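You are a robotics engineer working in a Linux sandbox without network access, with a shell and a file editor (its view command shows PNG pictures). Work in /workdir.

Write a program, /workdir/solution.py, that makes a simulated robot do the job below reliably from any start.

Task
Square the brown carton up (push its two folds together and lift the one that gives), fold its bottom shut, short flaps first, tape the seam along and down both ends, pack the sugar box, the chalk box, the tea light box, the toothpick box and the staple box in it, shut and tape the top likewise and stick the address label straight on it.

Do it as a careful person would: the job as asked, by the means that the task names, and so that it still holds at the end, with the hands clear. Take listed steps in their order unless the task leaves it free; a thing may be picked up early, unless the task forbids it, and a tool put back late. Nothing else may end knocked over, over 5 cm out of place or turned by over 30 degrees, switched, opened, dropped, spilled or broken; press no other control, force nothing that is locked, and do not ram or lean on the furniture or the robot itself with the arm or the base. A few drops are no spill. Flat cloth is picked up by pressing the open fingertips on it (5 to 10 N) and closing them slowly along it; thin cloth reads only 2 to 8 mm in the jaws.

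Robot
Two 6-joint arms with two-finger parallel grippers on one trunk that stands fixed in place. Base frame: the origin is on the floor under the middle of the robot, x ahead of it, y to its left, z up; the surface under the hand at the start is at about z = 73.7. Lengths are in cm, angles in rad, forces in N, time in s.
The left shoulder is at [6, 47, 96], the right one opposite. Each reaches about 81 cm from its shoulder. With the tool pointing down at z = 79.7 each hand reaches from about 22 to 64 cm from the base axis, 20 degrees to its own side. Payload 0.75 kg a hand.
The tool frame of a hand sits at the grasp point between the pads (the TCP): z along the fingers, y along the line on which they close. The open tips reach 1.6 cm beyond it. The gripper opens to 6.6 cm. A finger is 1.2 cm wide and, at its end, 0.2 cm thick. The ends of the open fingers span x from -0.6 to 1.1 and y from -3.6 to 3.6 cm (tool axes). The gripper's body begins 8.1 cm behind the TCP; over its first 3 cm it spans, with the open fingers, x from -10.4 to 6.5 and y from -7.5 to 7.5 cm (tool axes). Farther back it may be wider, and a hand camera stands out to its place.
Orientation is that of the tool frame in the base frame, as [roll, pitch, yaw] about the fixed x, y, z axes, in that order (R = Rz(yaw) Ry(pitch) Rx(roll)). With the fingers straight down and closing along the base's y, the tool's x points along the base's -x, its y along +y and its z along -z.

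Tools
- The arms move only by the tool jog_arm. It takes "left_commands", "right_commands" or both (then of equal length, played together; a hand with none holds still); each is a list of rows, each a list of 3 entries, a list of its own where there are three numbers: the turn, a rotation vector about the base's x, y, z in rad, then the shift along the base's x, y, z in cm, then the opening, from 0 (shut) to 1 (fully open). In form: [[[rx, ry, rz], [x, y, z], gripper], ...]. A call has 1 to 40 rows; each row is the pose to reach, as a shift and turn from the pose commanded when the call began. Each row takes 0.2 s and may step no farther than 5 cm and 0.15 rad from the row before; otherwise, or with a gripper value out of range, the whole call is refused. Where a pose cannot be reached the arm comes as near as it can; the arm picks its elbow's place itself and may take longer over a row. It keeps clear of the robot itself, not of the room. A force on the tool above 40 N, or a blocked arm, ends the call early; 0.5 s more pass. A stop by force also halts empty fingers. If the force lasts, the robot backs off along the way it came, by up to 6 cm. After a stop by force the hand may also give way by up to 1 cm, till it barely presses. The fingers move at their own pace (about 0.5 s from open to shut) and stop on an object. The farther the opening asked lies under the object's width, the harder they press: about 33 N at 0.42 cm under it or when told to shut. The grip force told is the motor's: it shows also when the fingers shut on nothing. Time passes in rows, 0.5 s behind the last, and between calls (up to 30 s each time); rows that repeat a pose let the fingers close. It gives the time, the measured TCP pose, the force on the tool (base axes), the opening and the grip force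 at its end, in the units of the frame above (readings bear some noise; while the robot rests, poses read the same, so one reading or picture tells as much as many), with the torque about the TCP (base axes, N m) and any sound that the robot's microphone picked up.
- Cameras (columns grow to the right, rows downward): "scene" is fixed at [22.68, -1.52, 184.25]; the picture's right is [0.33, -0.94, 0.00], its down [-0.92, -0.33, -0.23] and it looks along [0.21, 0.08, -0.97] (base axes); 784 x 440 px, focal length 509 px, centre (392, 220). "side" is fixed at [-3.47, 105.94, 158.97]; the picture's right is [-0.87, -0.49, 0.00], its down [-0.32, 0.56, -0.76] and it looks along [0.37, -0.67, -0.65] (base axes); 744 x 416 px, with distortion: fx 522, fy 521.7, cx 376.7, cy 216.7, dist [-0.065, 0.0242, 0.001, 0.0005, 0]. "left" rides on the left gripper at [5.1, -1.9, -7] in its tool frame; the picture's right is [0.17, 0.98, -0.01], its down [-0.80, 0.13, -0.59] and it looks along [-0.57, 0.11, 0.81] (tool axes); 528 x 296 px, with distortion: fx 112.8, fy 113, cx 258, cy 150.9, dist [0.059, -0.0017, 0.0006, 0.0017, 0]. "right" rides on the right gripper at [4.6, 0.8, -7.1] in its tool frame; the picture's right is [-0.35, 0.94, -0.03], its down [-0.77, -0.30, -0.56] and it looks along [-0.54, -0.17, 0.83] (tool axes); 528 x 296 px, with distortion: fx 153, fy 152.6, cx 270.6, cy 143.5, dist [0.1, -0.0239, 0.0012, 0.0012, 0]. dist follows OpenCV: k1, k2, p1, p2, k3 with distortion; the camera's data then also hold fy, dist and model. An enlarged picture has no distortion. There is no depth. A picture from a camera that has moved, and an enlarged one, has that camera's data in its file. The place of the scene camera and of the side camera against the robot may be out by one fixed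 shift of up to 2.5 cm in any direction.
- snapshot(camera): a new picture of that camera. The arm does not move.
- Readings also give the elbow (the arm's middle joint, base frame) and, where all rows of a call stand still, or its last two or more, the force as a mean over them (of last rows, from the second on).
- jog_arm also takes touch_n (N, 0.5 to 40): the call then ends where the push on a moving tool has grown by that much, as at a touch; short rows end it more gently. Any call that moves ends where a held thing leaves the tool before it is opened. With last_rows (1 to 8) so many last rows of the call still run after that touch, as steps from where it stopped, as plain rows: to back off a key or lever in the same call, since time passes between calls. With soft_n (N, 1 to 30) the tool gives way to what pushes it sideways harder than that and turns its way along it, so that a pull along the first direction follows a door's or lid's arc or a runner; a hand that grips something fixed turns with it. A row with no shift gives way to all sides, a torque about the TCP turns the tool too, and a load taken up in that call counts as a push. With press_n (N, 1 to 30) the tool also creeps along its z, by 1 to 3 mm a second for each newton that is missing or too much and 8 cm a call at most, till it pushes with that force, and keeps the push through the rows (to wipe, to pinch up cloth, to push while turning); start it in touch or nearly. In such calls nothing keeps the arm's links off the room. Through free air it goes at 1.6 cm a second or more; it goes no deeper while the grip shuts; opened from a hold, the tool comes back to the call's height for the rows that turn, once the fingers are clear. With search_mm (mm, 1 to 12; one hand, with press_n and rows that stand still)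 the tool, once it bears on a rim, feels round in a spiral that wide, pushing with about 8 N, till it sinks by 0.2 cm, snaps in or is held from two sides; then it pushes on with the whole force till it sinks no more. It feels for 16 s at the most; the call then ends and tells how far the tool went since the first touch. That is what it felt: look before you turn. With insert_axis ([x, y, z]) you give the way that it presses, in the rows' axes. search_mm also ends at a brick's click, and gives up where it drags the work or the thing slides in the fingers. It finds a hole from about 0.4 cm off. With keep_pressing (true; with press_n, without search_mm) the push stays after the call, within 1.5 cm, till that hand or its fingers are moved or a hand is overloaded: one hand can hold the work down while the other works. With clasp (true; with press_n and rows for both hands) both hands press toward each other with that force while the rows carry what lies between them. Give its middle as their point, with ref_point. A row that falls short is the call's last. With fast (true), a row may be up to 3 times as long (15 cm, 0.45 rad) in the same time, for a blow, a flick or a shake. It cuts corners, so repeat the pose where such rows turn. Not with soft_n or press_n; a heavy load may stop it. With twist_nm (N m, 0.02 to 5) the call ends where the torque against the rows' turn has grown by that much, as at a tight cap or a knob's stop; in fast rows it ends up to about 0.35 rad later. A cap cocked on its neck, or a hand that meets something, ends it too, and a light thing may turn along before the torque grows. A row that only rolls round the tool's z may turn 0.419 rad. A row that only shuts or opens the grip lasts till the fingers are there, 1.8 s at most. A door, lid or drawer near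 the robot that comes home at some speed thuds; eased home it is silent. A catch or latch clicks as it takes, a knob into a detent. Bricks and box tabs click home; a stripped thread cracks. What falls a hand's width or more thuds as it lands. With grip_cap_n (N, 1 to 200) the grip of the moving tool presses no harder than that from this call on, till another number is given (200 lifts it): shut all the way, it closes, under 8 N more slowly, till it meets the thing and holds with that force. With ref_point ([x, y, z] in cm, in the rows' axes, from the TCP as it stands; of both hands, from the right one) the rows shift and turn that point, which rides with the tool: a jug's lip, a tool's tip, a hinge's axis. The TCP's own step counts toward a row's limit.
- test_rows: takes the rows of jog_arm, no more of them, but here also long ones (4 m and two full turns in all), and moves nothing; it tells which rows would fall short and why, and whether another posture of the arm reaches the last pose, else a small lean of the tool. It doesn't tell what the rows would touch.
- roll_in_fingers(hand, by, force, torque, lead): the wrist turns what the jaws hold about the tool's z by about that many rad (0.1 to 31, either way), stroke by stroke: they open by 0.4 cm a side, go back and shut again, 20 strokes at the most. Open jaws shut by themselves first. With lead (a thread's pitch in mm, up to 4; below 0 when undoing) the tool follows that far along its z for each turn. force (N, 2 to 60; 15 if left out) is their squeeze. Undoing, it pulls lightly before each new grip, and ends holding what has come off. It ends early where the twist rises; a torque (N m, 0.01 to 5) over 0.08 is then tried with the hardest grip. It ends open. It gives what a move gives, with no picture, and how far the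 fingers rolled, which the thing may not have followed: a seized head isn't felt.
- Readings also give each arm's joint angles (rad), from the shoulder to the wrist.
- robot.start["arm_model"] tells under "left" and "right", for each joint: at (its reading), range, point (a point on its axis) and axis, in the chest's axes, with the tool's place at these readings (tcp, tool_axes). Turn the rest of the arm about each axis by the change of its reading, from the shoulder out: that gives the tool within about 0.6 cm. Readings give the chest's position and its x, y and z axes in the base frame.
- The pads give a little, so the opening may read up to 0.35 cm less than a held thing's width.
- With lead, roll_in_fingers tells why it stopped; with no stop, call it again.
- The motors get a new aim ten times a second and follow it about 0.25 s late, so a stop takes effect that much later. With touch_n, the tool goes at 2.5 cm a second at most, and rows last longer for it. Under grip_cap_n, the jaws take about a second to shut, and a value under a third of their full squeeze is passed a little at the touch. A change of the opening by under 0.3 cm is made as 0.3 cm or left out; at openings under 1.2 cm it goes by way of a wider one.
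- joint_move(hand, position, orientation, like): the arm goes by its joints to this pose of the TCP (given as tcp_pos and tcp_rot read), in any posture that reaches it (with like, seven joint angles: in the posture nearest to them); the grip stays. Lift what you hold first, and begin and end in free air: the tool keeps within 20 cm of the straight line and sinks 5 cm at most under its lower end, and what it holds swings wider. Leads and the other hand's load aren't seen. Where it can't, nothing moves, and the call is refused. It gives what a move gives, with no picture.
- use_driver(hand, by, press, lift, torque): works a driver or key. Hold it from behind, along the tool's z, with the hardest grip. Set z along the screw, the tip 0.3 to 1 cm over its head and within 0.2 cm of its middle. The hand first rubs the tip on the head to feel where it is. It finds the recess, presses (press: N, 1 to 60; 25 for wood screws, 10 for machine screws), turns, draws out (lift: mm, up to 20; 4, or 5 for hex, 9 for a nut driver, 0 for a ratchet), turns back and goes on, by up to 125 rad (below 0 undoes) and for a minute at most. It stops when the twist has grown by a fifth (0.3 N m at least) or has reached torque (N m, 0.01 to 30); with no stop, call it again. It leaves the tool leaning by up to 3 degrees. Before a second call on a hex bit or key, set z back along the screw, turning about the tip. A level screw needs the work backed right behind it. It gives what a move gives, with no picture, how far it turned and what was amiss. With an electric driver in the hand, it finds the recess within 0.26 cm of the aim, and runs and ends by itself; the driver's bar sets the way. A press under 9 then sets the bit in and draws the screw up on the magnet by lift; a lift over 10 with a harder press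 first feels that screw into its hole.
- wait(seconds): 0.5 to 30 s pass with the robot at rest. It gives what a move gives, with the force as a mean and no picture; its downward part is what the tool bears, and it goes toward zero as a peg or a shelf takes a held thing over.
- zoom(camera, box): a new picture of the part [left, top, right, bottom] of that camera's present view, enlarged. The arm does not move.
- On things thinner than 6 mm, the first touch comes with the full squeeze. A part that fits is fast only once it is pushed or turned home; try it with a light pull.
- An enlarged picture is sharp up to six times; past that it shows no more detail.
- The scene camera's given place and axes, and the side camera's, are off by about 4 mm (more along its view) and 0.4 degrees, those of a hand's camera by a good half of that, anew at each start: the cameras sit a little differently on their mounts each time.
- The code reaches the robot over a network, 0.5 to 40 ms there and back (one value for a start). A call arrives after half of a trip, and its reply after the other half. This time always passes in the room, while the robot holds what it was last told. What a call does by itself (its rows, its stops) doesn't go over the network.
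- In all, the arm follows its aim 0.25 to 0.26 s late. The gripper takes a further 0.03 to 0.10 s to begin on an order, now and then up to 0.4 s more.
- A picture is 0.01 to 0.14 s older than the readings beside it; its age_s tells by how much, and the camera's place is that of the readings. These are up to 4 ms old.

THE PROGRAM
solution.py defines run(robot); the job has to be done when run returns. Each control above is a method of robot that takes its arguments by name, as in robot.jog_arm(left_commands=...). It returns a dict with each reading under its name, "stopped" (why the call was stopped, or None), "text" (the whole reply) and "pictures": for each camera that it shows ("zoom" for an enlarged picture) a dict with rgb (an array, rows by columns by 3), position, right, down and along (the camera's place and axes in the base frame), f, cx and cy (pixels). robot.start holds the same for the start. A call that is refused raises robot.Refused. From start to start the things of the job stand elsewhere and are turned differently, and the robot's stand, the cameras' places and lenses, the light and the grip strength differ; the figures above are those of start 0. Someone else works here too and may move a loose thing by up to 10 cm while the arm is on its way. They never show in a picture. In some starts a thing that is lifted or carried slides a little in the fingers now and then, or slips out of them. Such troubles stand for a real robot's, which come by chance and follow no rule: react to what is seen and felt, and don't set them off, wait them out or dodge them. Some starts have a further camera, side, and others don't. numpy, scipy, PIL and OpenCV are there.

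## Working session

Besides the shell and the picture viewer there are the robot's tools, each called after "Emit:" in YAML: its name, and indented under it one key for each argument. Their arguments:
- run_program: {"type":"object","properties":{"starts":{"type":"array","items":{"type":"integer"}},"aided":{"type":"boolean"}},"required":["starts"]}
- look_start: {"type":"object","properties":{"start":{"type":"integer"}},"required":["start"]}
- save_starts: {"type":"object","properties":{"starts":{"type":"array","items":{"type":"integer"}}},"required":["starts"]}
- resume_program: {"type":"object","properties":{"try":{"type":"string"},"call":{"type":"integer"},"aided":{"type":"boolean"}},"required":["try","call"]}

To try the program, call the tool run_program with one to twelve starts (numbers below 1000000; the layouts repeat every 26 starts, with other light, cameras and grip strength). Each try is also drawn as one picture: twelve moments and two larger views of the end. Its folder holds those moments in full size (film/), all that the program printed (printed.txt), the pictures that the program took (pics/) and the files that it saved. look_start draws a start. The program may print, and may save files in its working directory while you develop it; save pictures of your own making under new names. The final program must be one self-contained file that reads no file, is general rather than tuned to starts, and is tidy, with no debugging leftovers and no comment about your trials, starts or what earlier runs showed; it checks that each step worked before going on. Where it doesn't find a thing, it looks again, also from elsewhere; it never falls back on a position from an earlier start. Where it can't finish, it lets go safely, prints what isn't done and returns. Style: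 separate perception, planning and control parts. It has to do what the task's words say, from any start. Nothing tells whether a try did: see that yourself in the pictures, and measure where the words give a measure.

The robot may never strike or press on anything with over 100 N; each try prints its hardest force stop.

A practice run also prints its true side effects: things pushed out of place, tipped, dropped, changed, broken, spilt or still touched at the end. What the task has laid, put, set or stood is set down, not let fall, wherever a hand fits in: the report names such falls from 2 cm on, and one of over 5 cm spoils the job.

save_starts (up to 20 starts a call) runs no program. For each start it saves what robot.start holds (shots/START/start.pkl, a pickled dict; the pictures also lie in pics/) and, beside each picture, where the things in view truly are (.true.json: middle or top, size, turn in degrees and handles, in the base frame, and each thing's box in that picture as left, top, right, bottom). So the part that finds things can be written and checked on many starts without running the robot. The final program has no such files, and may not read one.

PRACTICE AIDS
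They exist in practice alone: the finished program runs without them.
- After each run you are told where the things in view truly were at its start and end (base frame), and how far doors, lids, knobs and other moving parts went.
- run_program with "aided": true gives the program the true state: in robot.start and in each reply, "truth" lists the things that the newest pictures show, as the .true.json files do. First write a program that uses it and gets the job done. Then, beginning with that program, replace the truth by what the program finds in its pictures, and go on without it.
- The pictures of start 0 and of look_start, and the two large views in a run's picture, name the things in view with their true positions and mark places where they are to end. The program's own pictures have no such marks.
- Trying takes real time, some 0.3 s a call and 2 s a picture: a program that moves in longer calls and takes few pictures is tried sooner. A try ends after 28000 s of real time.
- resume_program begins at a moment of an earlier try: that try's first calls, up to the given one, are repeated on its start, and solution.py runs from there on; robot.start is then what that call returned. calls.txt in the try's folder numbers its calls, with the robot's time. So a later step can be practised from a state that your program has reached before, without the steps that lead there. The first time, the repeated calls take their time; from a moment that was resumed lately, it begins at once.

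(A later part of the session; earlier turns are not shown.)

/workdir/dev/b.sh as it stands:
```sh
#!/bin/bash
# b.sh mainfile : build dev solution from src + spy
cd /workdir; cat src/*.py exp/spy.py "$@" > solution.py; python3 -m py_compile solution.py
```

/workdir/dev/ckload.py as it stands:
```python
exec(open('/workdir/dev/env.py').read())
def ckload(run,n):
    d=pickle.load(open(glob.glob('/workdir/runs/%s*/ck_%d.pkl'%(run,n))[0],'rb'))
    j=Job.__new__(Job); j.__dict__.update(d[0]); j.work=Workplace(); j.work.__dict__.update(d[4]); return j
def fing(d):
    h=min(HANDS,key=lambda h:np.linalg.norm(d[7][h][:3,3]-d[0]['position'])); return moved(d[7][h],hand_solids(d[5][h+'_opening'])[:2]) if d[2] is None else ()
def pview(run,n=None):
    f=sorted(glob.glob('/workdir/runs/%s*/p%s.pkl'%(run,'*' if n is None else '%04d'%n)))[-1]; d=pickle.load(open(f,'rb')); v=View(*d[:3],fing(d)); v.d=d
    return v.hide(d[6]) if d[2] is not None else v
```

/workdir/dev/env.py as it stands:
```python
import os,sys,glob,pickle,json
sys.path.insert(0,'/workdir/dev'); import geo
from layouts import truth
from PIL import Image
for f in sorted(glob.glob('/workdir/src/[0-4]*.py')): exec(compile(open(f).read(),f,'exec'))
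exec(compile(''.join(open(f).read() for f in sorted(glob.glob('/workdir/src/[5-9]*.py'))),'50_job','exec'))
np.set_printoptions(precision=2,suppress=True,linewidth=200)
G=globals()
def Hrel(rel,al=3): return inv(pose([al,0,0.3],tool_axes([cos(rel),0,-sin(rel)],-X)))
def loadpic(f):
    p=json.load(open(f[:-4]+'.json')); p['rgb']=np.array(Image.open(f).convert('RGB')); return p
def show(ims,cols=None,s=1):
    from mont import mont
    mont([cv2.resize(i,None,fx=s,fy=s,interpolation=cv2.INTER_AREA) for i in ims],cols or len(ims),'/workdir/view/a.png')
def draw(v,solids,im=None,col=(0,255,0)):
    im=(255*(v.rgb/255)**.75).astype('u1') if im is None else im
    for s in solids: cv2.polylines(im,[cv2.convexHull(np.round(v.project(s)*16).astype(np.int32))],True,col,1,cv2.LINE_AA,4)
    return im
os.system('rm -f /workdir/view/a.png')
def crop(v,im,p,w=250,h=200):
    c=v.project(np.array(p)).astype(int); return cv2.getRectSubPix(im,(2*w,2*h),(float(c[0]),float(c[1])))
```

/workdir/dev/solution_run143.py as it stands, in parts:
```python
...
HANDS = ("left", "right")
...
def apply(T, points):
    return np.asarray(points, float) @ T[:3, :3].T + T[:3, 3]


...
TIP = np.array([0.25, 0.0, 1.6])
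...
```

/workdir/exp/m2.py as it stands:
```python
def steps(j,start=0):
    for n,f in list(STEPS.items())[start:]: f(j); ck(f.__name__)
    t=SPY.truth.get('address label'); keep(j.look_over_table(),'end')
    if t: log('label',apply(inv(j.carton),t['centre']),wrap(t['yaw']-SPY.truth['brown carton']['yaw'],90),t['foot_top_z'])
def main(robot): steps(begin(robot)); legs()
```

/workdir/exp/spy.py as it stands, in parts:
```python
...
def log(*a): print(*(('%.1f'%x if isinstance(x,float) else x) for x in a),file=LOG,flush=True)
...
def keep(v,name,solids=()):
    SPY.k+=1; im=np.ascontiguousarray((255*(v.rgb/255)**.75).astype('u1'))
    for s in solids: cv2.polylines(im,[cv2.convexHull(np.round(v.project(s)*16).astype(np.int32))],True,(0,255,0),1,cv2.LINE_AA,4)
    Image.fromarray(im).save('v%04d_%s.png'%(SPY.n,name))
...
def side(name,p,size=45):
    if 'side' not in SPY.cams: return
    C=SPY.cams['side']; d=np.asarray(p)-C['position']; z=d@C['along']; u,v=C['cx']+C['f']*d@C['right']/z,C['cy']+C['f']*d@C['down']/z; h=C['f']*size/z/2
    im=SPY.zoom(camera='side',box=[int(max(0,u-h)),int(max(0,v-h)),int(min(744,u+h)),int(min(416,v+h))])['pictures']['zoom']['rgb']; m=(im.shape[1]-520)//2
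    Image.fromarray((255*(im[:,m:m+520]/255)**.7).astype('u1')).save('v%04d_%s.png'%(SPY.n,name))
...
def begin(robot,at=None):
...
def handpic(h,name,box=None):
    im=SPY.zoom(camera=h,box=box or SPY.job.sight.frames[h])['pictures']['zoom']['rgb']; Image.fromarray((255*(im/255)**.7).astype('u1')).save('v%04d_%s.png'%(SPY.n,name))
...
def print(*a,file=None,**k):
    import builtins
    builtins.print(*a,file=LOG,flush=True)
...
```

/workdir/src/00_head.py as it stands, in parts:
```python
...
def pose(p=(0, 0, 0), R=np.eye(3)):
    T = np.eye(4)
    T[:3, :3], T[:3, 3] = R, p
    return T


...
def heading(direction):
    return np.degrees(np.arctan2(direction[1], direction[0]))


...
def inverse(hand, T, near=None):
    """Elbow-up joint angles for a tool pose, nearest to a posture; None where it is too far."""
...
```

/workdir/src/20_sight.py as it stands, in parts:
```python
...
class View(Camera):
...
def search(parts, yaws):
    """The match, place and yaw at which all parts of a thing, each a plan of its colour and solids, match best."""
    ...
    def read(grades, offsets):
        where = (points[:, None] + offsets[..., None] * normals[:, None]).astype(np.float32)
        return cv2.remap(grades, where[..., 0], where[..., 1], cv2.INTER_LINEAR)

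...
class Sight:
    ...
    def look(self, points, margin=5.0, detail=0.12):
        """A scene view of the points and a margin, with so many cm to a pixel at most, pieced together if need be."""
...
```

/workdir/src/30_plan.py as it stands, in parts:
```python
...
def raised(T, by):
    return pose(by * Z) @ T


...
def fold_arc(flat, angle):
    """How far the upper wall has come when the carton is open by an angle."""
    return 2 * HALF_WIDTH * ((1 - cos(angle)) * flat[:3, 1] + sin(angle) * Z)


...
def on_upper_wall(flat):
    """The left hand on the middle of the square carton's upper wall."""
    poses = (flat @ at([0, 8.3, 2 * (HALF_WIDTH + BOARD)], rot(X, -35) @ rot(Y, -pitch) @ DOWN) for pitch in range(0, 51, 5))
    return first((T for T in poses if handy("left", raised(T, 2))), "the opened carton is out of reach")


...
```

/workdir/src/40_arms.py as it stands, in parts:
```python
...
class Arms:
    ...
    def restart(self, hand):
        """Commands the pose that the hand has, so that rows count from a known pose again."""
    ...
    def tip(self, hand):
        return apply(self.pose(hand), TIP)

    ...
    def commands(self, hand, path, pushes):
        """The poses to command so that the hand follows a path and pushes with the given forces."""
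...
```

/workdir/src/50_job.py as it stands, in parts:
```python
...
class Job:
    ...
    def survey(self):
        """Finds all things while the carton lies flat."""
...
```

```bash
cd /workdir && grep -v '^#' runs/155_start1061/log.txt | cut -c1-150; head -42 runs/155_start1061/log.txt | cut -c1-210 | sed 's/  */ /g;s/ o 0.0//;s/ o 6.6//'
```

```text
w 35.6
w 33.8
  !287 stopped in row 4 (left hand): the force on the tool passed its limit at 40 N (the readings
Trying again: stopped in row 4 (left hand): the force on the tool passed its limit at 40 N (the readings are from after the stop).
LOW agreed 65/70 #315
w 35.4
w 33.3
MOVED#337 staple box [53.4 20.6 74.4] [52.9 22.2 74.4]
  !337 stopped in row 5 (left hand): the arm was blocked (hand on something outside); the command
Trying again: stopped in row 5 (left hand): the arm was blocked (hand on something outside).
  fit#344 [0.7 3.5] 5 [-22]  | 
w 35.3
Trying again: a fingertip went over its fold.
LOW agreed 54/70 #426
w 35.2
Trying again: a fingertip went over its fold.
LOW agreed 53/70 #460
w 35.4
w 33.1
  !484 stopped in row 8 (left hand): the arm was blocked (hand on something outside); the command
  !485  heard: thud
FAIL [('steps', 2904), ('square_up', 2651), ('persist', 1767), ('attempt', 2648), ('overbend', 2047), ('go', 1645), ('move', 1618)] <run_path>.Halt: s
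#245 r [ 47.7 -14.6 91.5] e [-0.3 0.1 0.3] F [-6 -4 -1] | lw44 C[ 48.3 -12.4 73.3] -100 0
#246 r [ 47.2 -19.2 74.6] e [0. 0. 0.2] F [ 0 1 12] | lw2 C[ 48.3 -12.3 73.3] -100 0
#247 | lw2 C[ 48.4 -12.3 73.3] -99 0
#248 | lw2 C[ 48.4 -12.2 73.3] -99 0
#249 r [ 47.3 -19.3 80.5] e [ 0.1 -0.1 0.1] F [ 1 1 -4] | lw7 C[ 48.3 -12.3 73.3] -99 0
#250 r [ 10. -76. 106.] e [-0. 0. 0.] F [ 0 -1 2] | C[ 48.3 -12.3 73.3] -99 0
#259 l [ 37.6 45.2 102.2] e [-0.1 0.2 -0.2] F [-2 1 0] | C[ 48.3 -12.3 73.3] -99 0
#261 l [ 10. 76. 106.1] e [-0. 0. 0.1] F [-1 0 -2] | C[ 48.3 -12.3 73.3] -99 0
#262 l [47.7 -0.6 80.3] e [-0.7 -0.3 0. ] F [-7 6 2] r [ 46.8 -35.1 81.2] e [0. 0.1 0.1] F [0 0 1] | lw7 C[ 48.3 -12.3 73.3] -99 0
#264 l [48. -0.4 73.7] e [-0.4 -0. -0.1] F [-5 4 3] r [ 46.8 -35.2 74.9] e [ 0. -0. 0.2] F [1 1 2] | lw7 C[ 48.3 -12.3 73.5] -99 1
#265 l [48. -0.4 73.4] e [-0.4 -0.1 -0.1] F [-7 6 2] r [ 46.8 -35.3 74.4] e [-0. -0. 0.1] F [1 0 2] | lw7 C[ 48.3 -12.3 73.9] -99 3
#266 l [48.3 -0.6 73.2] e [-0.1 -0.3 0.1] F [-7 6 2] r [ 46.7 -35.3 74.2] e [-0.1 -0.1 0.2] F [-2 0 5] | lw7 C[ 48.3 -12.4 74.2] -99 5
#267 l [48.3 -0.7 73.3] e [-0.2 -0.3 0.5] F [-7 8 5] r [ 46.7 -35.3 74.2] e [-0.1 -0.1 0.5] F [-7 -3 15] | lw7 C[ 48.3 -12.4 74.2] -99 5
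#268 l [48.4 -0.8 73.3] e [-0. -0.5 0.9] F [-9 8 9] | lw7 C[ 48.3 -12.4 74.2] -99 5
#269 l [48.3 -0.8 73.2] e [-0.1 -0.4 0.5] F [0 1 7] r [ 46.8 -35.3 74.2] e [-0. -0. 0.3] F [0 0 6] | lw7 C[ 48.3 -12.4 74.1] -99 5
#270 l [48.3 -0.8 73.3] e [-0.1 -0.4 0.3] F [ 8 -8 -3] r [ 46.7 -35.2 74.2] e [-0.1 -0. -0. ] F [ 3 -1 -4] | lw7 C[ 48.3 -12.4 74.1] -99 4
#271 l [48.4 -0.6 73.5] e [ 0. -0.3 0.2] F [ 8 -7 -4] r [ 46.7 -35.3 74.5] e [-0.1 -0. -0.1] F [ 3 1 -3] | lw7 C[ 48.3 -12.3 73.8] -99 3
#272 r [ 46.7 -35.2 74.8] e [-0.1 0. 0. ] F [ 4 0 -4] | lw7 C[ 48.3 -12.3 73.4] -99 1
#273 r [ 46.7 -35.2 74.9] e [-0.1 0. -0. ] F [ 4 0 -4] | lw7 C[ 48.3 -12.3 73.3] -99 0
#274 l [47.4 -1.3 73.3] e [0.6 0.4 0. ] F [2 1 1] r [ 46.4 -33.9 74.9] e [ 0.1 -0.4 -0. ] F [ 3 -1 -1] | lw7 C[ 48.2 -12.4 73.3] -99 0
#275 l [47.4 -1.4 73.5] e [ 0. -0.1 0.3] F [-5 8 1] r [ 46.2 -33.8 74.9] e [-0.1 0.1 -0. ] F [-1 -4 -1] | lw7 C[ 48. -12.4 73.3] -98 0
w 35.6
#276 l [47.5 -1.5 73.6] e [ 0.1 -0.2 0.3] F [-4 20 0] r [ 46.3 -33.8 75.9] e [-0.1 0.1 0.1] F [ -1 -17 -2] | lw10 C[ 48. -12.5 73.4] -99 1
#277 l [47.4 -1.4 73.6] e [ 0. -0.1 0.3] F [-7 22 0] r [ 46.6 -33.3 78. ] e [0.2 0.3 0.4] F [ 0 -16 1] | lw19 C[ 48. -12.5 73.3] -98 0
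#278 l [47.4 -1.5 73.7] e [ 0. -0.2 0.5] F [-8 21 0] r [ 46.7 -32.2 80.5] e [0.2 0.6 0.5] F [ -1 -12 1] | lw29 C[ 48. -12.5 73.4] -98 0
#279 l [47.3 -1.7 73.7] e [-0.1 -0.3 0.4] F [-2 6 0] r [ 46.7 -31.5 82.2] e [0. 0.5 0.3] F [ 0 -4 -1] | lw37 C[ 47.9 -12.8 73.4] -98 0
w 33.8
#280 l [46.6 -2.2 73.7] e [-0.8 -0.9 0.2] F [ 9 -6 -5] r [ 46.6 -29.7 84.4] e [-0.3 0.8 0.1] F [ 0 -2 -3] | lw50 C[ 47.3 -13.3 73.5] -97 1
#281 l [46.6 -2.1 73.8] e [-0.8 -0.8 0.3] F [ 7 -6 -4] r [ 47. -27.1 87.3] e [-0.3 0.7 0. ] F [ 3 -1 -2] | lw55 C[ 47.3 -13.3 74.4] -98 4
#282 l [47.2 -1.6 74. ] e [-0.2 -0.3 0.5] F [ 5 -2 -5] r [ 47.9 -23.8 89.7] e [-0.1 0.2 0.2] F [ 0 -3 -2] | lw58 C[ 48.1 -12.6 76. ] -97 11
#283 l [48.6 -0.2 73.8] e [1.2 1.1 0.3] F [ 3 4 -6] r [ 49.7 -20.8 90.8] e [ 0.9 -1.3 0.5] F [-4 -9 4] | lw64 C[ 49.5 -11.2 76.2] -97 13
#284 r [ 49.7 -20.6 90.7] e [ 0.9 -1.2 0.4] F [-1 -8 6] | lw64 C[ 49.5 -11.1 76.1] -97 13
#285 r [ 49.7 -20.6 90.7] e [ 0.9 -1.2 0.6] F [ 0 -7 8] | lw65 C[ 49.5 -11.1 76.1] -97 13
#286 r [ 49.6 -20.7 90.4] e [ 0.9 -1.2 0.5] F [ 2 -8 10] | lw65 C[ 49.5 -11. 75.9] -97 13
#287 l [46.3 3.2 73.6] e [ -2.1 14.3 -15.8] F [-6 5 1] | lw54 C[48. -7.7 75.8] -93 13
 !287 stopped in row 4 (left hand): the force on the tool passed its limit at 40 N (the readings
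#288 | lw51 C[48.1 -7.4 75.8] -93 14
Trying again: stopped in row 4 (left hand): the force on the tool passed its limit at 40 N (the readings are from after the stop).
#289 l [46.1 3.4 73.2] e [-0. 0. -0.] F [-1 0 2] r [ 48.4 -19.4 89.5] e [ 0.1 -0.3 -0.1] F [ 0 0 -1] | lw49 C[48.1 -7.4 75.8] -92 14
#290 l [46.5 6.5 79.2] e [ 0.1 -0.1 0.1] F [ 5 -4 -4] | lw41 C[48.3 -4.8 75.6] -93 13
#291 r [ 48.4 -19.4 89.5] e [ 0.1 -0.3 -0.1] F [0 0 0] | lw41 C[48.3 -4.8 75.6] -93 13
#292 r [ 48.4 -21.8 96.7] e [ 0.4 -0.1 0.8] F [ 1 0 -3] | lw20 C[48.3 -4.2 73.3] -92 0
```

```bash
cd /workdir && grep -n "def joint_margins" -A22 src/00_head.py; grep -n "def best_margin" -A4 src/00_head.py; sed -n '234,240p' runs/153_start1061/calls.txt | tr '\n' ';'; cat > /tmp/a.py <<'E'
exec(open('/workdir/dev/ckload.py').read())
import re
for run in ('153_start1061','148_start1035','141_start1009'):
    n=int(re.search(r'CK square_up (\d+)',open('/workdir/runs/%s/log.txt'%run).read())[1])
    j=ckload(run,n); flat=j.flat; top=raised(on_upper_wall(flat),-1.3); print(run,flat[:3,3],heading(flat[:3,0]),top[:3,2])
    q=None
    for a in range(89,135,9):
        T=pose(fold_arc(flat,a)-fold_arc(flat,90))@top; q=inverse('left',T) if q is None else inverse('left',T,q); print(a,q)
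E
python3 /tmp/a.py; for r in 148_start1035 141_start1009; do grep -B8 "CK square_up" runs/$r/log.txt | head -4 | cut -c1-150; done
```

```text
172:def joint_margins(hand, poses, q):
173-    """The least room, in rad, that each joint keeps from its limits and from a straight elbow or wrist along a path."""
174-    least = np.full(6, np.inf)
175-    for T in poses:
176-        options = postures(hand, T)
177-        if not options:
178-            return -np.full(6, np.inf)
179-        q = q + (options[int(q[4] < 0)] - q + np.pi) % (2 * np.pi) - np.pi
180-        bends = [np.inf, np.inf, q[2] - 0.35, np.inf, min(abs(q[4]) - 0.1, 3 * abs(q[4]) - 0.45), np.inf]
181-        least = np.min([least, q - JOINT_LOW, JOINT_HIGH - q, bends], axis=0)
182-    return least
183-
184-
185-def postures(hand, T):
186-    """The joint angles that give a tool pose, with the wrist bent either way."""
187-    q = inverse(hand, T)
188-    return [] if q is None else [q, (q * [1, 1, 1, 1, -1, 1] + [0, 0, 0, np.pi, 0, np.pi] + np.pi) % (2 * np.pi) - np.pi]
189-
190-
191-def best_margin(hand, poses):
192-    return max((joint_margins(hand, poses, q).min() for q in postures(hand, poses[0])), default=-np.inf)
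191:def best_margin(hand, poses):
192-    return max((joint_margins(hand, poses, q).min() for q in postures(hand, poses[0])), default=-np.inf)
234 461.4 s jog_arm;235 462.1 s jog_arm;236 463.7 s jog_arm;237 467.4 s jog_arm;238 475.9 s wait;239 479.3 s jog_arm;240 488.1 s jog_arm;153_start1061 [ 46.47 -19.09  73.21] -20.903952747392513 [ 0.29 -0.64 -0.71]
89 [-0.88  1.    0.7  -0.3   0.7  -0.52]
98 [-0.84  0.94  0.83 -0.36  0.65 -0.44]
107 [-0.8   0.89  0.93 -0.43  0.6  -0.34]
116 [-0.77  0.87  1.02 -0.51  0.57 -0.24]
125 [-0.73  0.85  1.09 -0.59  0.54 -0.13]
134 [-0.7   0.85  1.14 -0.67  0.51 -0.02]
148_start1035 [ 46.38 -19.44  74.46] -21.198454941611374 [ 0.36 -0.65 -0.67]
89 [-0.9   0.95  0.79 -0.21  0.58 -0.6 ]
98 [-0.87  0.89  0.91 -0.28  0.53 -0.51]
107 [-0.83  0.85  1.01 -0.36  0.49 -0.41]
116 [-0.79  0.82  1.09 -0.46  0.45 -0.29]
125 [-0.76  0.81  1.16 -0.56  0.42 -0.16]
134 [-0.73  0.81  1.21 -0.68  0.39 -0.02]
141_start1009 [ 46.4  -19.75  72.95] -21.096311411176714 [ 0.37 -0.64 -0.67]
89 [-0.9   0.98  0.78 -0.21  0.56 -0.6 ]
98 [-0.87  0.92  0.91 -0.29  0.51 -0.51]
107 [-0.83  0.88  1.01 -0.37  0.46 -0.4 ]
116 [-0.8   0.85  1.09 -0.47  0.43 -0.27]
125 [-0.76  0.84  1.15 -0.59  0.4  -0.14]
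134 [-0.73  0.84  1.21 -0.71  0.37  0.01]
#160 l [ 49.3 -12.2  90.6] e [-0.1 -0.5  1.5] F [ 2 -4 10] o 0.0 | lw93 C[ 49.1 -12.8  74.6] -101 0
#161 l [ 49.3 -12.2  90.6] e [-0.1 -0.5  1.6] F [ 3 -2 10] o 0.0 | lw93 C[ 49.1 -12.8  74.6] -101 0
#162 l [ 49.2 -12.3  90.7] e [-0.2 -0.6  1.7] F [ 0 -3 11] o 0.0 r [ 46.9 -23.2  96.1] e [-0.1 -0.2 -0.1] F [ 2  1 -2] o 6.5 | lw92 C[ 49.1 -12.8  74.
#163 l [52.9 -2.7 86.2] e [-0.2 -0.7  1.5] F [ 6 -4  6] o 0.0 | lw135 C[ 49.1 -12.8  75. ] -101 2
#152 l [ 49.3 -12.4  89.3] e [-0.  -0.3  1.7] F [-3  4  9] o 0.0 | lw94 C[ 48.7 -12.9  73.3] -106 0
#153 l [ 49.4 -12.4  89.2] e [-0.  -0.4  1.7] F [-4  5 10] o 0.0 | lw94 C[ 48.7 -12.9  73.3] -106 0
#154 l [ 49.3 -12.6  89.2] e [-0.1 -0.6  1.8] F [ 0 -4 11] o 0.0 r [ 46.8 -23.3  94.9] e [-0.1  0.   0. ] F [ 4  2 -1] o 6.6 | lw92 C[ 48.7 -12.9  73.
#155 l [52.9 -3.  84.8] e [-0.2 -0.7  1.5] F [ 4 -4  7] o 0.0 | lw135 C[ 48.7 -12.9  73.9] -106 3
```

```bash
cd /workdir && cat > exp/m3.py <<'E'
def main(robot):
    j=begin(robot,('152_start1061',83)); j.arms.reading=robot.start; [j.arms.restart(h) for h in HANDS]; SPY.n=105; j.survey()
    go=j.arms.go
    def g(hand,goal=None,**k):
        if isinstance(goal,list) and len(goal)==6 and k.get('speed')==5 and hand=='left':
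            for T in goal: go(hand,T,**k); handpic('left','lean')
            raise KeyError
        go(hand,goal,**k)
    j.arms.go=g; steps(j,1)
E
dev/b.sh exp/m2.py exp/m3.py; grep -n "def handpic" -A3 exp/spy.py | cut -c1-200
```

```text
80:def handpic(h,name,box=None):
81-    im=SPY.zoom(camera=h,box=box or SPY.job.sight.frames[h])['pictures']['zoom']['rgb']; Image.fromarray((255*(im/255)**.7).astype('u1')).save('v%04d_%s.png'%(SPY.n,name))
82-def true_gun():
83-    t=SPY.fresh.get('red tape gun'); j=SPY.job
```

Emit:
resume_program:
  try: "152_start1061"
  call: 103
  aided: true

```text
start 1061: the program ran to its end; ended at 481 s after 153 calls; force stops 0; side effects: branch carton back is still touched; picture: runs/156_start1061/film.png
truly, at the start (base frame, cm): sugar box middle [49.1, 11.1, 74.9], turned 82.0 degrees; brown carton inside top [45.0, -10.9, 81.0], turned -111.0 degrees; chalk box middle [58.6, 3.4, 74.2], turned -129.0 degrees; tea light box middle [44.2, 25.7, 74.8], turned 10.0 degrees; toothpick box middle [32.6, -6.5, 74.8], turned 31.0 degrees; staple box middle [53.4, 20.5, 74.4], turned -2.0 degrees; address label middle [36.5, -62.9, 80.6], turned -123.0 degrees; brown carton back bottom flap middle [35.4, -23.3, 74.2], turned to 0.0 degrees (shut 90.0, open 0.0); brown carton right bottom flap middle [34.7, -26.2, 73.6], turned to -0.0 degrees (shut 90.0, open 0.0); brown carton front bottom flap middle [40.8, -9.3, 73.3], turned to 0.0 degrees (shut 90.0, open 0.0); brown carton left bottom flap middle [42.3, -6.6, 73.9], turned to 0.0 degrees (shut 90.0, open 0.0); brown carton back wall middle [43.7, -26.5, 74.2], turned to 178.0 degrees (shut 90.0, open 0.0); brown carton right wall middle [42.6, -29.3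, 73.6], turned to 2.0 degrees (shut 90.0, open 0.0); brown carton left wall middle [50.2, -9.7, 73.9], turned to 2.0 degrees (shut 90.0, open 0.0); brown carton back top flap middle [51.9, -29.7, 74.2], turned to 0.0 degrees (shut 90.0, open 0.0); brown carton front top flap middle [57.4, -15.7, 73.3], turned to 0.0 degrees (shut 90.0, open 0.0)
truly, at the end (base frame, cm): brown carton middle [44.1, -12.1, 74.0], turned -99.0 degrees; sugar box middle [53.6, 32.5, 74.9], turned 133.0 degrees; brown carton inside top [39.8, -10.9, 81.7], turned -99.0 degrees; chalk box middle [47.8, 42.7, 74.2], turned -6.0 degrees; tea light box middle [44.2, 25.7, 74.8], turned 10.0 degrees; toothpick box middle [37.7, 35.2, 74.8], turned -113.0 degrees; staple box middle [53.4, 20.5, 74.4], turned -2.0 degrees; address label middle [36.5, -62.9, 80.6], turned -123.0 degrees; brown carton back wall middle [45.9, -0.9, 84.2], turned to 45.0 degrees (shut 90.0, open 0.0); brown carton left wall middle [46.7, 3.9, 78.3], turned to 135.0 degrees (shut 90.0, open 0.0); brown carton back bottom flap middle [37.2, 0.5, 84.2], turned to 0.0 degrees (shut 90.0, open 0.0); brown carton back top flap middle [54.7, -2.4, 84.2], turned to 0.0 degrees (shut 90.0, open 0.0); brown carton left bottom flap middle [38.4, 5.3, 78.3], turned to 0.0 degrees (shut 90.0, open 0.0); brown carton left top flap middle [55.1, 2.5, 78.3], turned to 0.0 degrees (shut 90.0, open 0.0); brown carton right wall middle [43.3, -17.0, 80.0], turned to 135.0 degrees (shut 90.0, open 0.0); brown carton right bottom flap middle [34.9, -15.6, 80.0], turned to -0.0 degrees (shut 90.0, open 0.0)
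truly, parts that move: brown carton back bottom flap turns from 90 (shut) to 0 (open) degrees: 0 at the start, 0 to 0 on the way, 0 at the end; brown carton right bottom flap turns from 90 (shut) to 0 (open) degrees: -0 at the start, -0 to -0 on the way, -0 at the end; brown carton front bottom flap turns from 90 (shut) to 0 (open) degrees: 0 at the start, 0 to 0.1 on the way, 0.1 at the end; brown carton left bottom flap turns from 90 (shut) to 0 (open) degrees: 0 at the start, 0 to 0 on the way, 0 at the end; brown carton back wall turns from 90 (shut) to 0 (open) degrees: 178 at the start, 45 to 178 on the way, 45 at the end; brown carton right wall turns from 90 (shut) to 0 (open) degrees: 2 at the start, 2 to 135 on the way, 135 at the end; brown carton left wall turns from 90 (shut) to 0 (open) degrees: 2 at the start, 2 to 135 on the way, 135 at the end; brown carton back top flap turns from 90 (shut) to 0 (open) degrees: 0 at the start, 0 to 0 on the way, 0 at the end
```

```bash
cd /workdir && tail -12 runs/156_start1061/log.txt | cut -c1-170; cat > exp/m3.py <<'E'
def main(robot):
    j=begin(robot,('153_start1061',242)); A=j.arms; A.reading=robot.start; SPY.n=236; flat=j.flat
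    top=on_upper_wall(flat); top=raised(top,87.6-apply(top,TIP)[2]); A.aim['left']=top; A.gap['left']=0.0; A.push['left']=2*flat[:3,1]-4*Z
    A.aim['left']=raised(top,2); A.sent['left']=A.commands('left',[raised(top,1),top],[A.push['left']]*2)[-1]; A.aim['left']=top
    log(A.tip('left'),apply(top,TIP)); side('s',A.tip('left'),40); keep(j.sight.look(j.work.carton),'sc')
    leaning=[pose(fold_arc(flat, angle) - fold_arc(flat, 90)) @ top for angle in range(89, 135, 9)]
    for part in (leaning[:2],leaning[2:3],leaning[3:]):
        A.go('left',part,push=-4*Z,speed=5); side('s',A.tip('left'),40); keep(j.sight.look(j.work.carton),'sc')
E
dev/b.sh exp/m2.py exp/m3.py
```

```text
#240 l [ 44.1 -11.   89.4] e [-0.3 -0.2  0.1] F [ 1 -2  3] o 0.0 | lw93 C[ 43.9 -12.1  73.3] -99 0
#241 l [ 44.1 -11.   89.1] e [-0.3 -0.2  0.1] F [ 1 -1  3] o 0.0 | lw93 C[ 43.9 -12.1  73.3] -99 0
#242 l [ 44.1 -11.   88.9] e [-0.3 -0.3  0.3] F [ 0 -1  4] o 0.0 | lw93 C[ 43.9 -12.1  73.3] -99 0
#243 l [ 44.1 -11.2  88.9] e [-0.2 -0.4  0.7] F [ 2 -2 12] o 0.0 | lw93 C[ 43.9 -12.1  73.3] -99 0
#244 l [ 44.1 -11.1  89. ] e [-0.3 -0.4  0.7] F [-5  4  7] o 0.0 r [ 39.7 -21.5  95.1] e [-0.  -0.1 -0.2] F [ 2  1 -3] o 6.6 | lw93 C[ 43.9 -12.1  73.3] -99 0
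#245 l [ 44.1 -11.3  89. ] e [-0.2 -0.3  0.8] F [-2  2  5] o 0.0 | lw92 C[ 43.9 -12.1  73.3] -99 0
#247 l [44.4 -9.1 88.8] e [-0.3 -0.5  0.7] F [ 7 -8  5] o 0.0 | lw100
#249 l [44.8 -6.7 88.1] e [-0.3 -0.3  0.5] F [ 6 -6  4] o 0.0 | lw110
#251 l [45.2 -4.4 86.9] e [-0.1 -0.1  0.2] F [ 5 -6  3] o 0.0 | lw120
#253 l [45.7 -2.2 85.3] e [-0.   0.1 -0.3] F [ 6 -5  2] o 0.0 | lw131
#255 l [45.9 -0.6 84.5] e [-0.  -0.2  0.4] F [ 5 -5  2] o 0.0 | lw135
FAIL [('steps', 2904), ('square_up', 2651), ('persist', 1761), ('attempt', 2648), ('overbend', 2052), ('g', 2914)] KeyError
```

Emit:
resume_program:
  try: "153_start1061"
  call: 236
  aided: true

```text
start 1061: the program ran to its end; ended at 470 s after 11 calls; force stops 0; side effects: branch carton back is still touched; picture: runs/157_start1061/film.png
truly, at the start (base frame, cm): sugar box middle [49.1, 11.1, 74.9], turned 82.0 degrees; brown carton inside top [45.0, -10.9, 81.0], turned -111.0 degrees; chalk box middle [58.6, 3.4, 74.2], turned -129.0 degrees; tea light box middle [44.2, 25.7, 74.8], turned 10.0 degrees; toothpick box middle [32.6, -6.5, 74.8], turned 31.0 degrees; staple box middle [53.4, 20.5, 74.4], turned -2.0 degrees; address label middle [36.5, -62.9, 80.6], turned -123.0 degrees; brown carton back bottom flap middle [35.4, -23.3, 74.2], turned to 0.0 degrees (shut 90.0, open 0.0); brown carton right bottom flap middle [34.7, -26.2, 73.6], turned to -0.0 degrees (shut 90.0, open 0.0); brown carton front bottom flap middle [40.8, -9.3, 73.3], turned to 0.0 degrees (shut 90.0, open 0.0); brown carton left bottom flap middle [42.3, -6.6, 73.9], turned to 0.0 degrees (shut 90.0, open 0.0); brown carton back wall middle [43.7, -26.5, 74.2], turned to 178.0 degrees (shut 90.0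, open 0.0); brown carton right wall middle [42.6, -29.3, 73.6], turned to 2.0 degrees (shut 90.0, open 0.0); brown carton left wall middle [50.2, -9.7, 73.9], turned to 2.0 degrees (shut 90.0, open 0.0); brown carton back top flap middle [51.9, -29.7, 74.2], turned to 0.0 degrees (shut 90.0, open 0.0); brown carton front top flap middle [57.4, -15.7, 73.3], turned to 0.0 degrees (shut 90.0, open 0.0)
truly, at the end (base frame, cm): brown carton middle [48.8, -12.7, 74.1], turned -100.0 degrees; sugar box middle [53.6, 32.5, 74.9], turned 133.0 degrees; brown carton inside top [44.5, -11.4, 81.8], turned -100.0 degrees; chalk box middle [47.7, 42.8, 74.2], turned 174.0 degrees; tea light box middle [44.2, 25.7, 74.8], turned 10.0 degrees; toothpick box middle [37.7, 34.9, 74.8], turned -112.0 degrees; staple box middle [53.4, 20.5, 74.4], turned -2.0 degrees; address label middle [36.5, -62.9, 80.6], turned -123.0 degrees; brown carton back wall middle [50.8, -1.4, 84.2], turned to 45.0 degrees (shut 90.0, open 0.0); brown carton back top flap middle [59.6, -3.0, 84.2], turned to 0.0 degrees (shut 90.0, open 0.0); brown carton left wall middle [51.6, 3.3, 78.2], turned to 135.0 degrees (shut 90.0, open 0.0); brown carton back bottom flap middle [42.1, 0.1, 84.2], turned to 0.0 degrees (shut 90.0, open 0.0); brown carton left top flap middle [60.0, 1.9, 78.2], turned to 0.0 degrees (shut 90.0, open 0.0); brown carton left bottom flap middle [43.3, 4.8, 78.2], turned to 0.0 degrees (shut 90.0, open 0.0); brown carton right wall middle [48.0, -17.5, 80.2], turned to 135.0 degrees (shut 90.0, open 0.0); brown carton front top flap middle [57.6, -14.3, 74.1], turned to 0.1 degrees (shut 90.0, open 0.0)
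truly, parts that move: brown carton back bottom flap turns from 90 (shut) to 0 (open) degrees: 0 at the start, 0 to 0 on the way, 0 at the end; brown carton right bottom flap turns from 90 (shut) to 0 (open) degrees: -0 at the start, -0 to -0 on the way, -0 at the end; brown carton front bottom flap turns from 90 (shut) to 0 (open) degrees: 0 at the start, 0 to 0 on the way, 0 at the end; brown carton left bottom flap turns from 90 (shut) to 0 (open) degrees: 0 at the start, 0 to 0 on the way, 0 at the end; brown carton back wall turns from 90 (shut) to 0 (open) degrees: 178 at the start, 45 to 178 on the way, 45 at the end; brown carton right wall turns from 90 (shut) to 0 (open) degrees: 2 at the start, 2 to 135 on the way, 135 at the end; brown carton left wall turns from 90 (shut) to 0 (open) degrees: 2 at the start, 2 to 135 on the way, 135 at the end; brown carton back top flap turns from 90 (shut) to 0 (open) degrees: 0 at the start, 0 to 0 on the way, 0 at the end
```

```bash
cd /workdir && cat runs/157_start1061/log.txt | cut -c1-170; sed -i 's/for part in (leaning\[:2\],leaning\[2:3\],leaning\[3:\]):/for part in (leaning,):/' exp/m3.py && dev/b.sh exp/m2.py exp/m3.py
```

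```text
[ 49.2 -12.   89.2] [ 49.4 -11.3  87.6]
#239 l [ 49.6 -10.2  89. ] e [-0.6 -0.8  1.6] F [ 6 -7  6] o 0.0 | lw100 C[ 48.3 -12.4  73.3] -100 0
#242 l [50.9 -7.5 87.6] e [-0.1 -0.2  0.7] F [ 6 -6  3] o 0.0 | lw116 C[ 48.4 -12.4  73.3] -100 0
#245 l [52.1 -3.  84.8] e [-1.1 -1.4  1.4] F [ 3 -6  7] o 0.0 | lw135 C[ 48.8 -12.7  74.1] -100 5
```

Emit:
resume_program:
  try: "153_start1061"
  call: 236
  aided: true

```text
start 1061: the program ran to its end; ended at 468 s after 5 calls; force stops 0; side effects: branch carton back is still touched; picture: runs/158_start1061/film.png
truly, at the start (base frame, cm): sugar box middle [49.1, 11.1, 74.9], turned 82.0 degrees; brown carton inside top [45.0, -10.9, 81.0], turned -111.0 degrees; chalk box middle [58.6, 3.4, 74.2], turned -129.0 degrees; tea light box middle [44.2, 25.7, 74.8], turned 10.0 degrees; toothpick box middle [32.6, -6.5, 74.8], turned 31.0 degrees; staple box middle [53.4, 20.5, 74.4], turned -2.0 degrees; address label middle [36.5, -62.9, 80.6], turned -123.0 degrees; brown carton back bottom flap middle [35.4, -23.3, 74.2], turned to 0.0 degrees (shut 90.0, open 0.0); brown carton right bottom flap middle [34.7, -26.2, 73.6], turned to -0.0 degrees (shut 90.0, open 0.0); brown carton front bottom flap middle [40.8, -9.3, 73.3], turned to 0.0 degrees (shut 90.0, open 0.0); brown carton left bottom flap middle [42.3, -6.6, 73.9], turned to 0.0 degrees (shut 90.0, open 0.0); brown carton back wall middle [43.7, -26.5, 74.2], turned to 178.0 degrees (shut 90.0, open 0.0); brown carton right wall middle [42.6, -29.3, 73.6], turned to 2.0 degrees (shut 90.0, open 0.0); brown carton left wall middle [50.2, -9.7, 73.9], turned to 2.0 degrees (shut 90.0, open 0.0); brown carton back top flap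 middle [51.9, -29.7, 74.2], turned to 0.0 degrees (shut 90.0, open 0.0); brown carton front top flap middle [57.4, -15.7, 73.3], turned to 0.0 degrees (shut 90.0, open 0.0)
truly, at the end (base frame, cm): brown carton middle [48.6, -12.7, 73.8], turned -100.0 degrees; sugar box middle [53.6, 32.5, 74.9], turned 133.0 degrees; brown carton inside top [44.2, -11.6, 81.5], turned -100.0 degrees; chalk box middle [47.7, 42.8, 74.2], turned 174.0 degrees; tea light box middle [44.2, 25.7, 74.8], turned 10.0 degrees; toothpick box middle [37.7, 34.9, 74.8], turned -112.0 degrees; staple box middle [53.4, 20.5, 74.4], turned -2.0 degrees; address label middle [36.5, -62.9, 80.6], turned -123.0 degrees; brown carton back wall middle [50.4, -1.7, 84.2], turned to 45.0 degrees (shut 90.0, open 0.0); brown carton back top flap middle [59.2, -3.2, 84.2], turned to 0.0 degrees (shut 90.0, open 0.0); brown carton back bottom flap middle [41.7, -0.2, 84.2], turned to 0.0 degrees (shut 90.0, open 0.0); brown carton left top flap middle [59.7, 1.9, 78.4], turned to 0.0 degrees (shut 90.0, open 0.0); brown carton left bottom flap middle [42.9, 4.7, 78.4], turned to 0.0 degrees (shut 90.0, open 0.0); brown carton right wall middle [47.7, -17.6, 79.7], turned to 135.0 degrees (shut 90.0, open 0.0); brown carton front top flap middle [57.3, -14.2, 73.8], turned to 0.1 degrees (shut 90.0, open 0.0); brown carton right top flap middle [56.1, -19.1, 79.7], turned to -0.0 degrees (shut 90.0, open 0.0)
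truly, parts that move: brown carton back bottom flap turns from 90 (shut) to 0 (open) degrees: 0 at the start, 0 to 0 on the way, 0 at the end; brown carton right bottom flap turns from 90 (shut) to 0 (open) degrees: -0 at the start, -0 to -0 on the way, -0 at the end; brown carton front bottom flap turns from 90 (shut) to 0 (open) degrees: 0 at the start, 0 to 0 on the way, 0 at the end; brown carton left bottom flap turns from 90 (shut) to 0 (open) degrees: 0 at the start, 0 to 0 on the way, 0 at the end; brown carton back wall turns from 90 (shut) to 0 (open) degrees: 178 at the start, 45 to 178 on the way, 45 at the end; brown carton right wall turns from 90 (shut) to 0 (open) degrees: 2 at the start, 2 to 135 on the way, 135 at the end; brown carton left wall turns from 90 (shut) to 0 (open) degrees: 2 at the start, 2 to 2 on the way, 2 at the end; brown carton back top flap turns from 90 (shut) to 0 (open) degrees: 0 at the start, 0 to 0 on the way, 0 at the end
```

```bash
cd /workdir && cat runs/158_start1061/log.txt | cut -c1-170
```

```text
[ 49.2 -12.   89.2] [ 49.4 -11.3  87.6]
#239 l [52.5 -2.7 84.7] e [-0.7 -1.1  1.3] F [ 3 -3  6] o 0.0 |  C[ 48.6 -12.7  73.8] -100 3
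```

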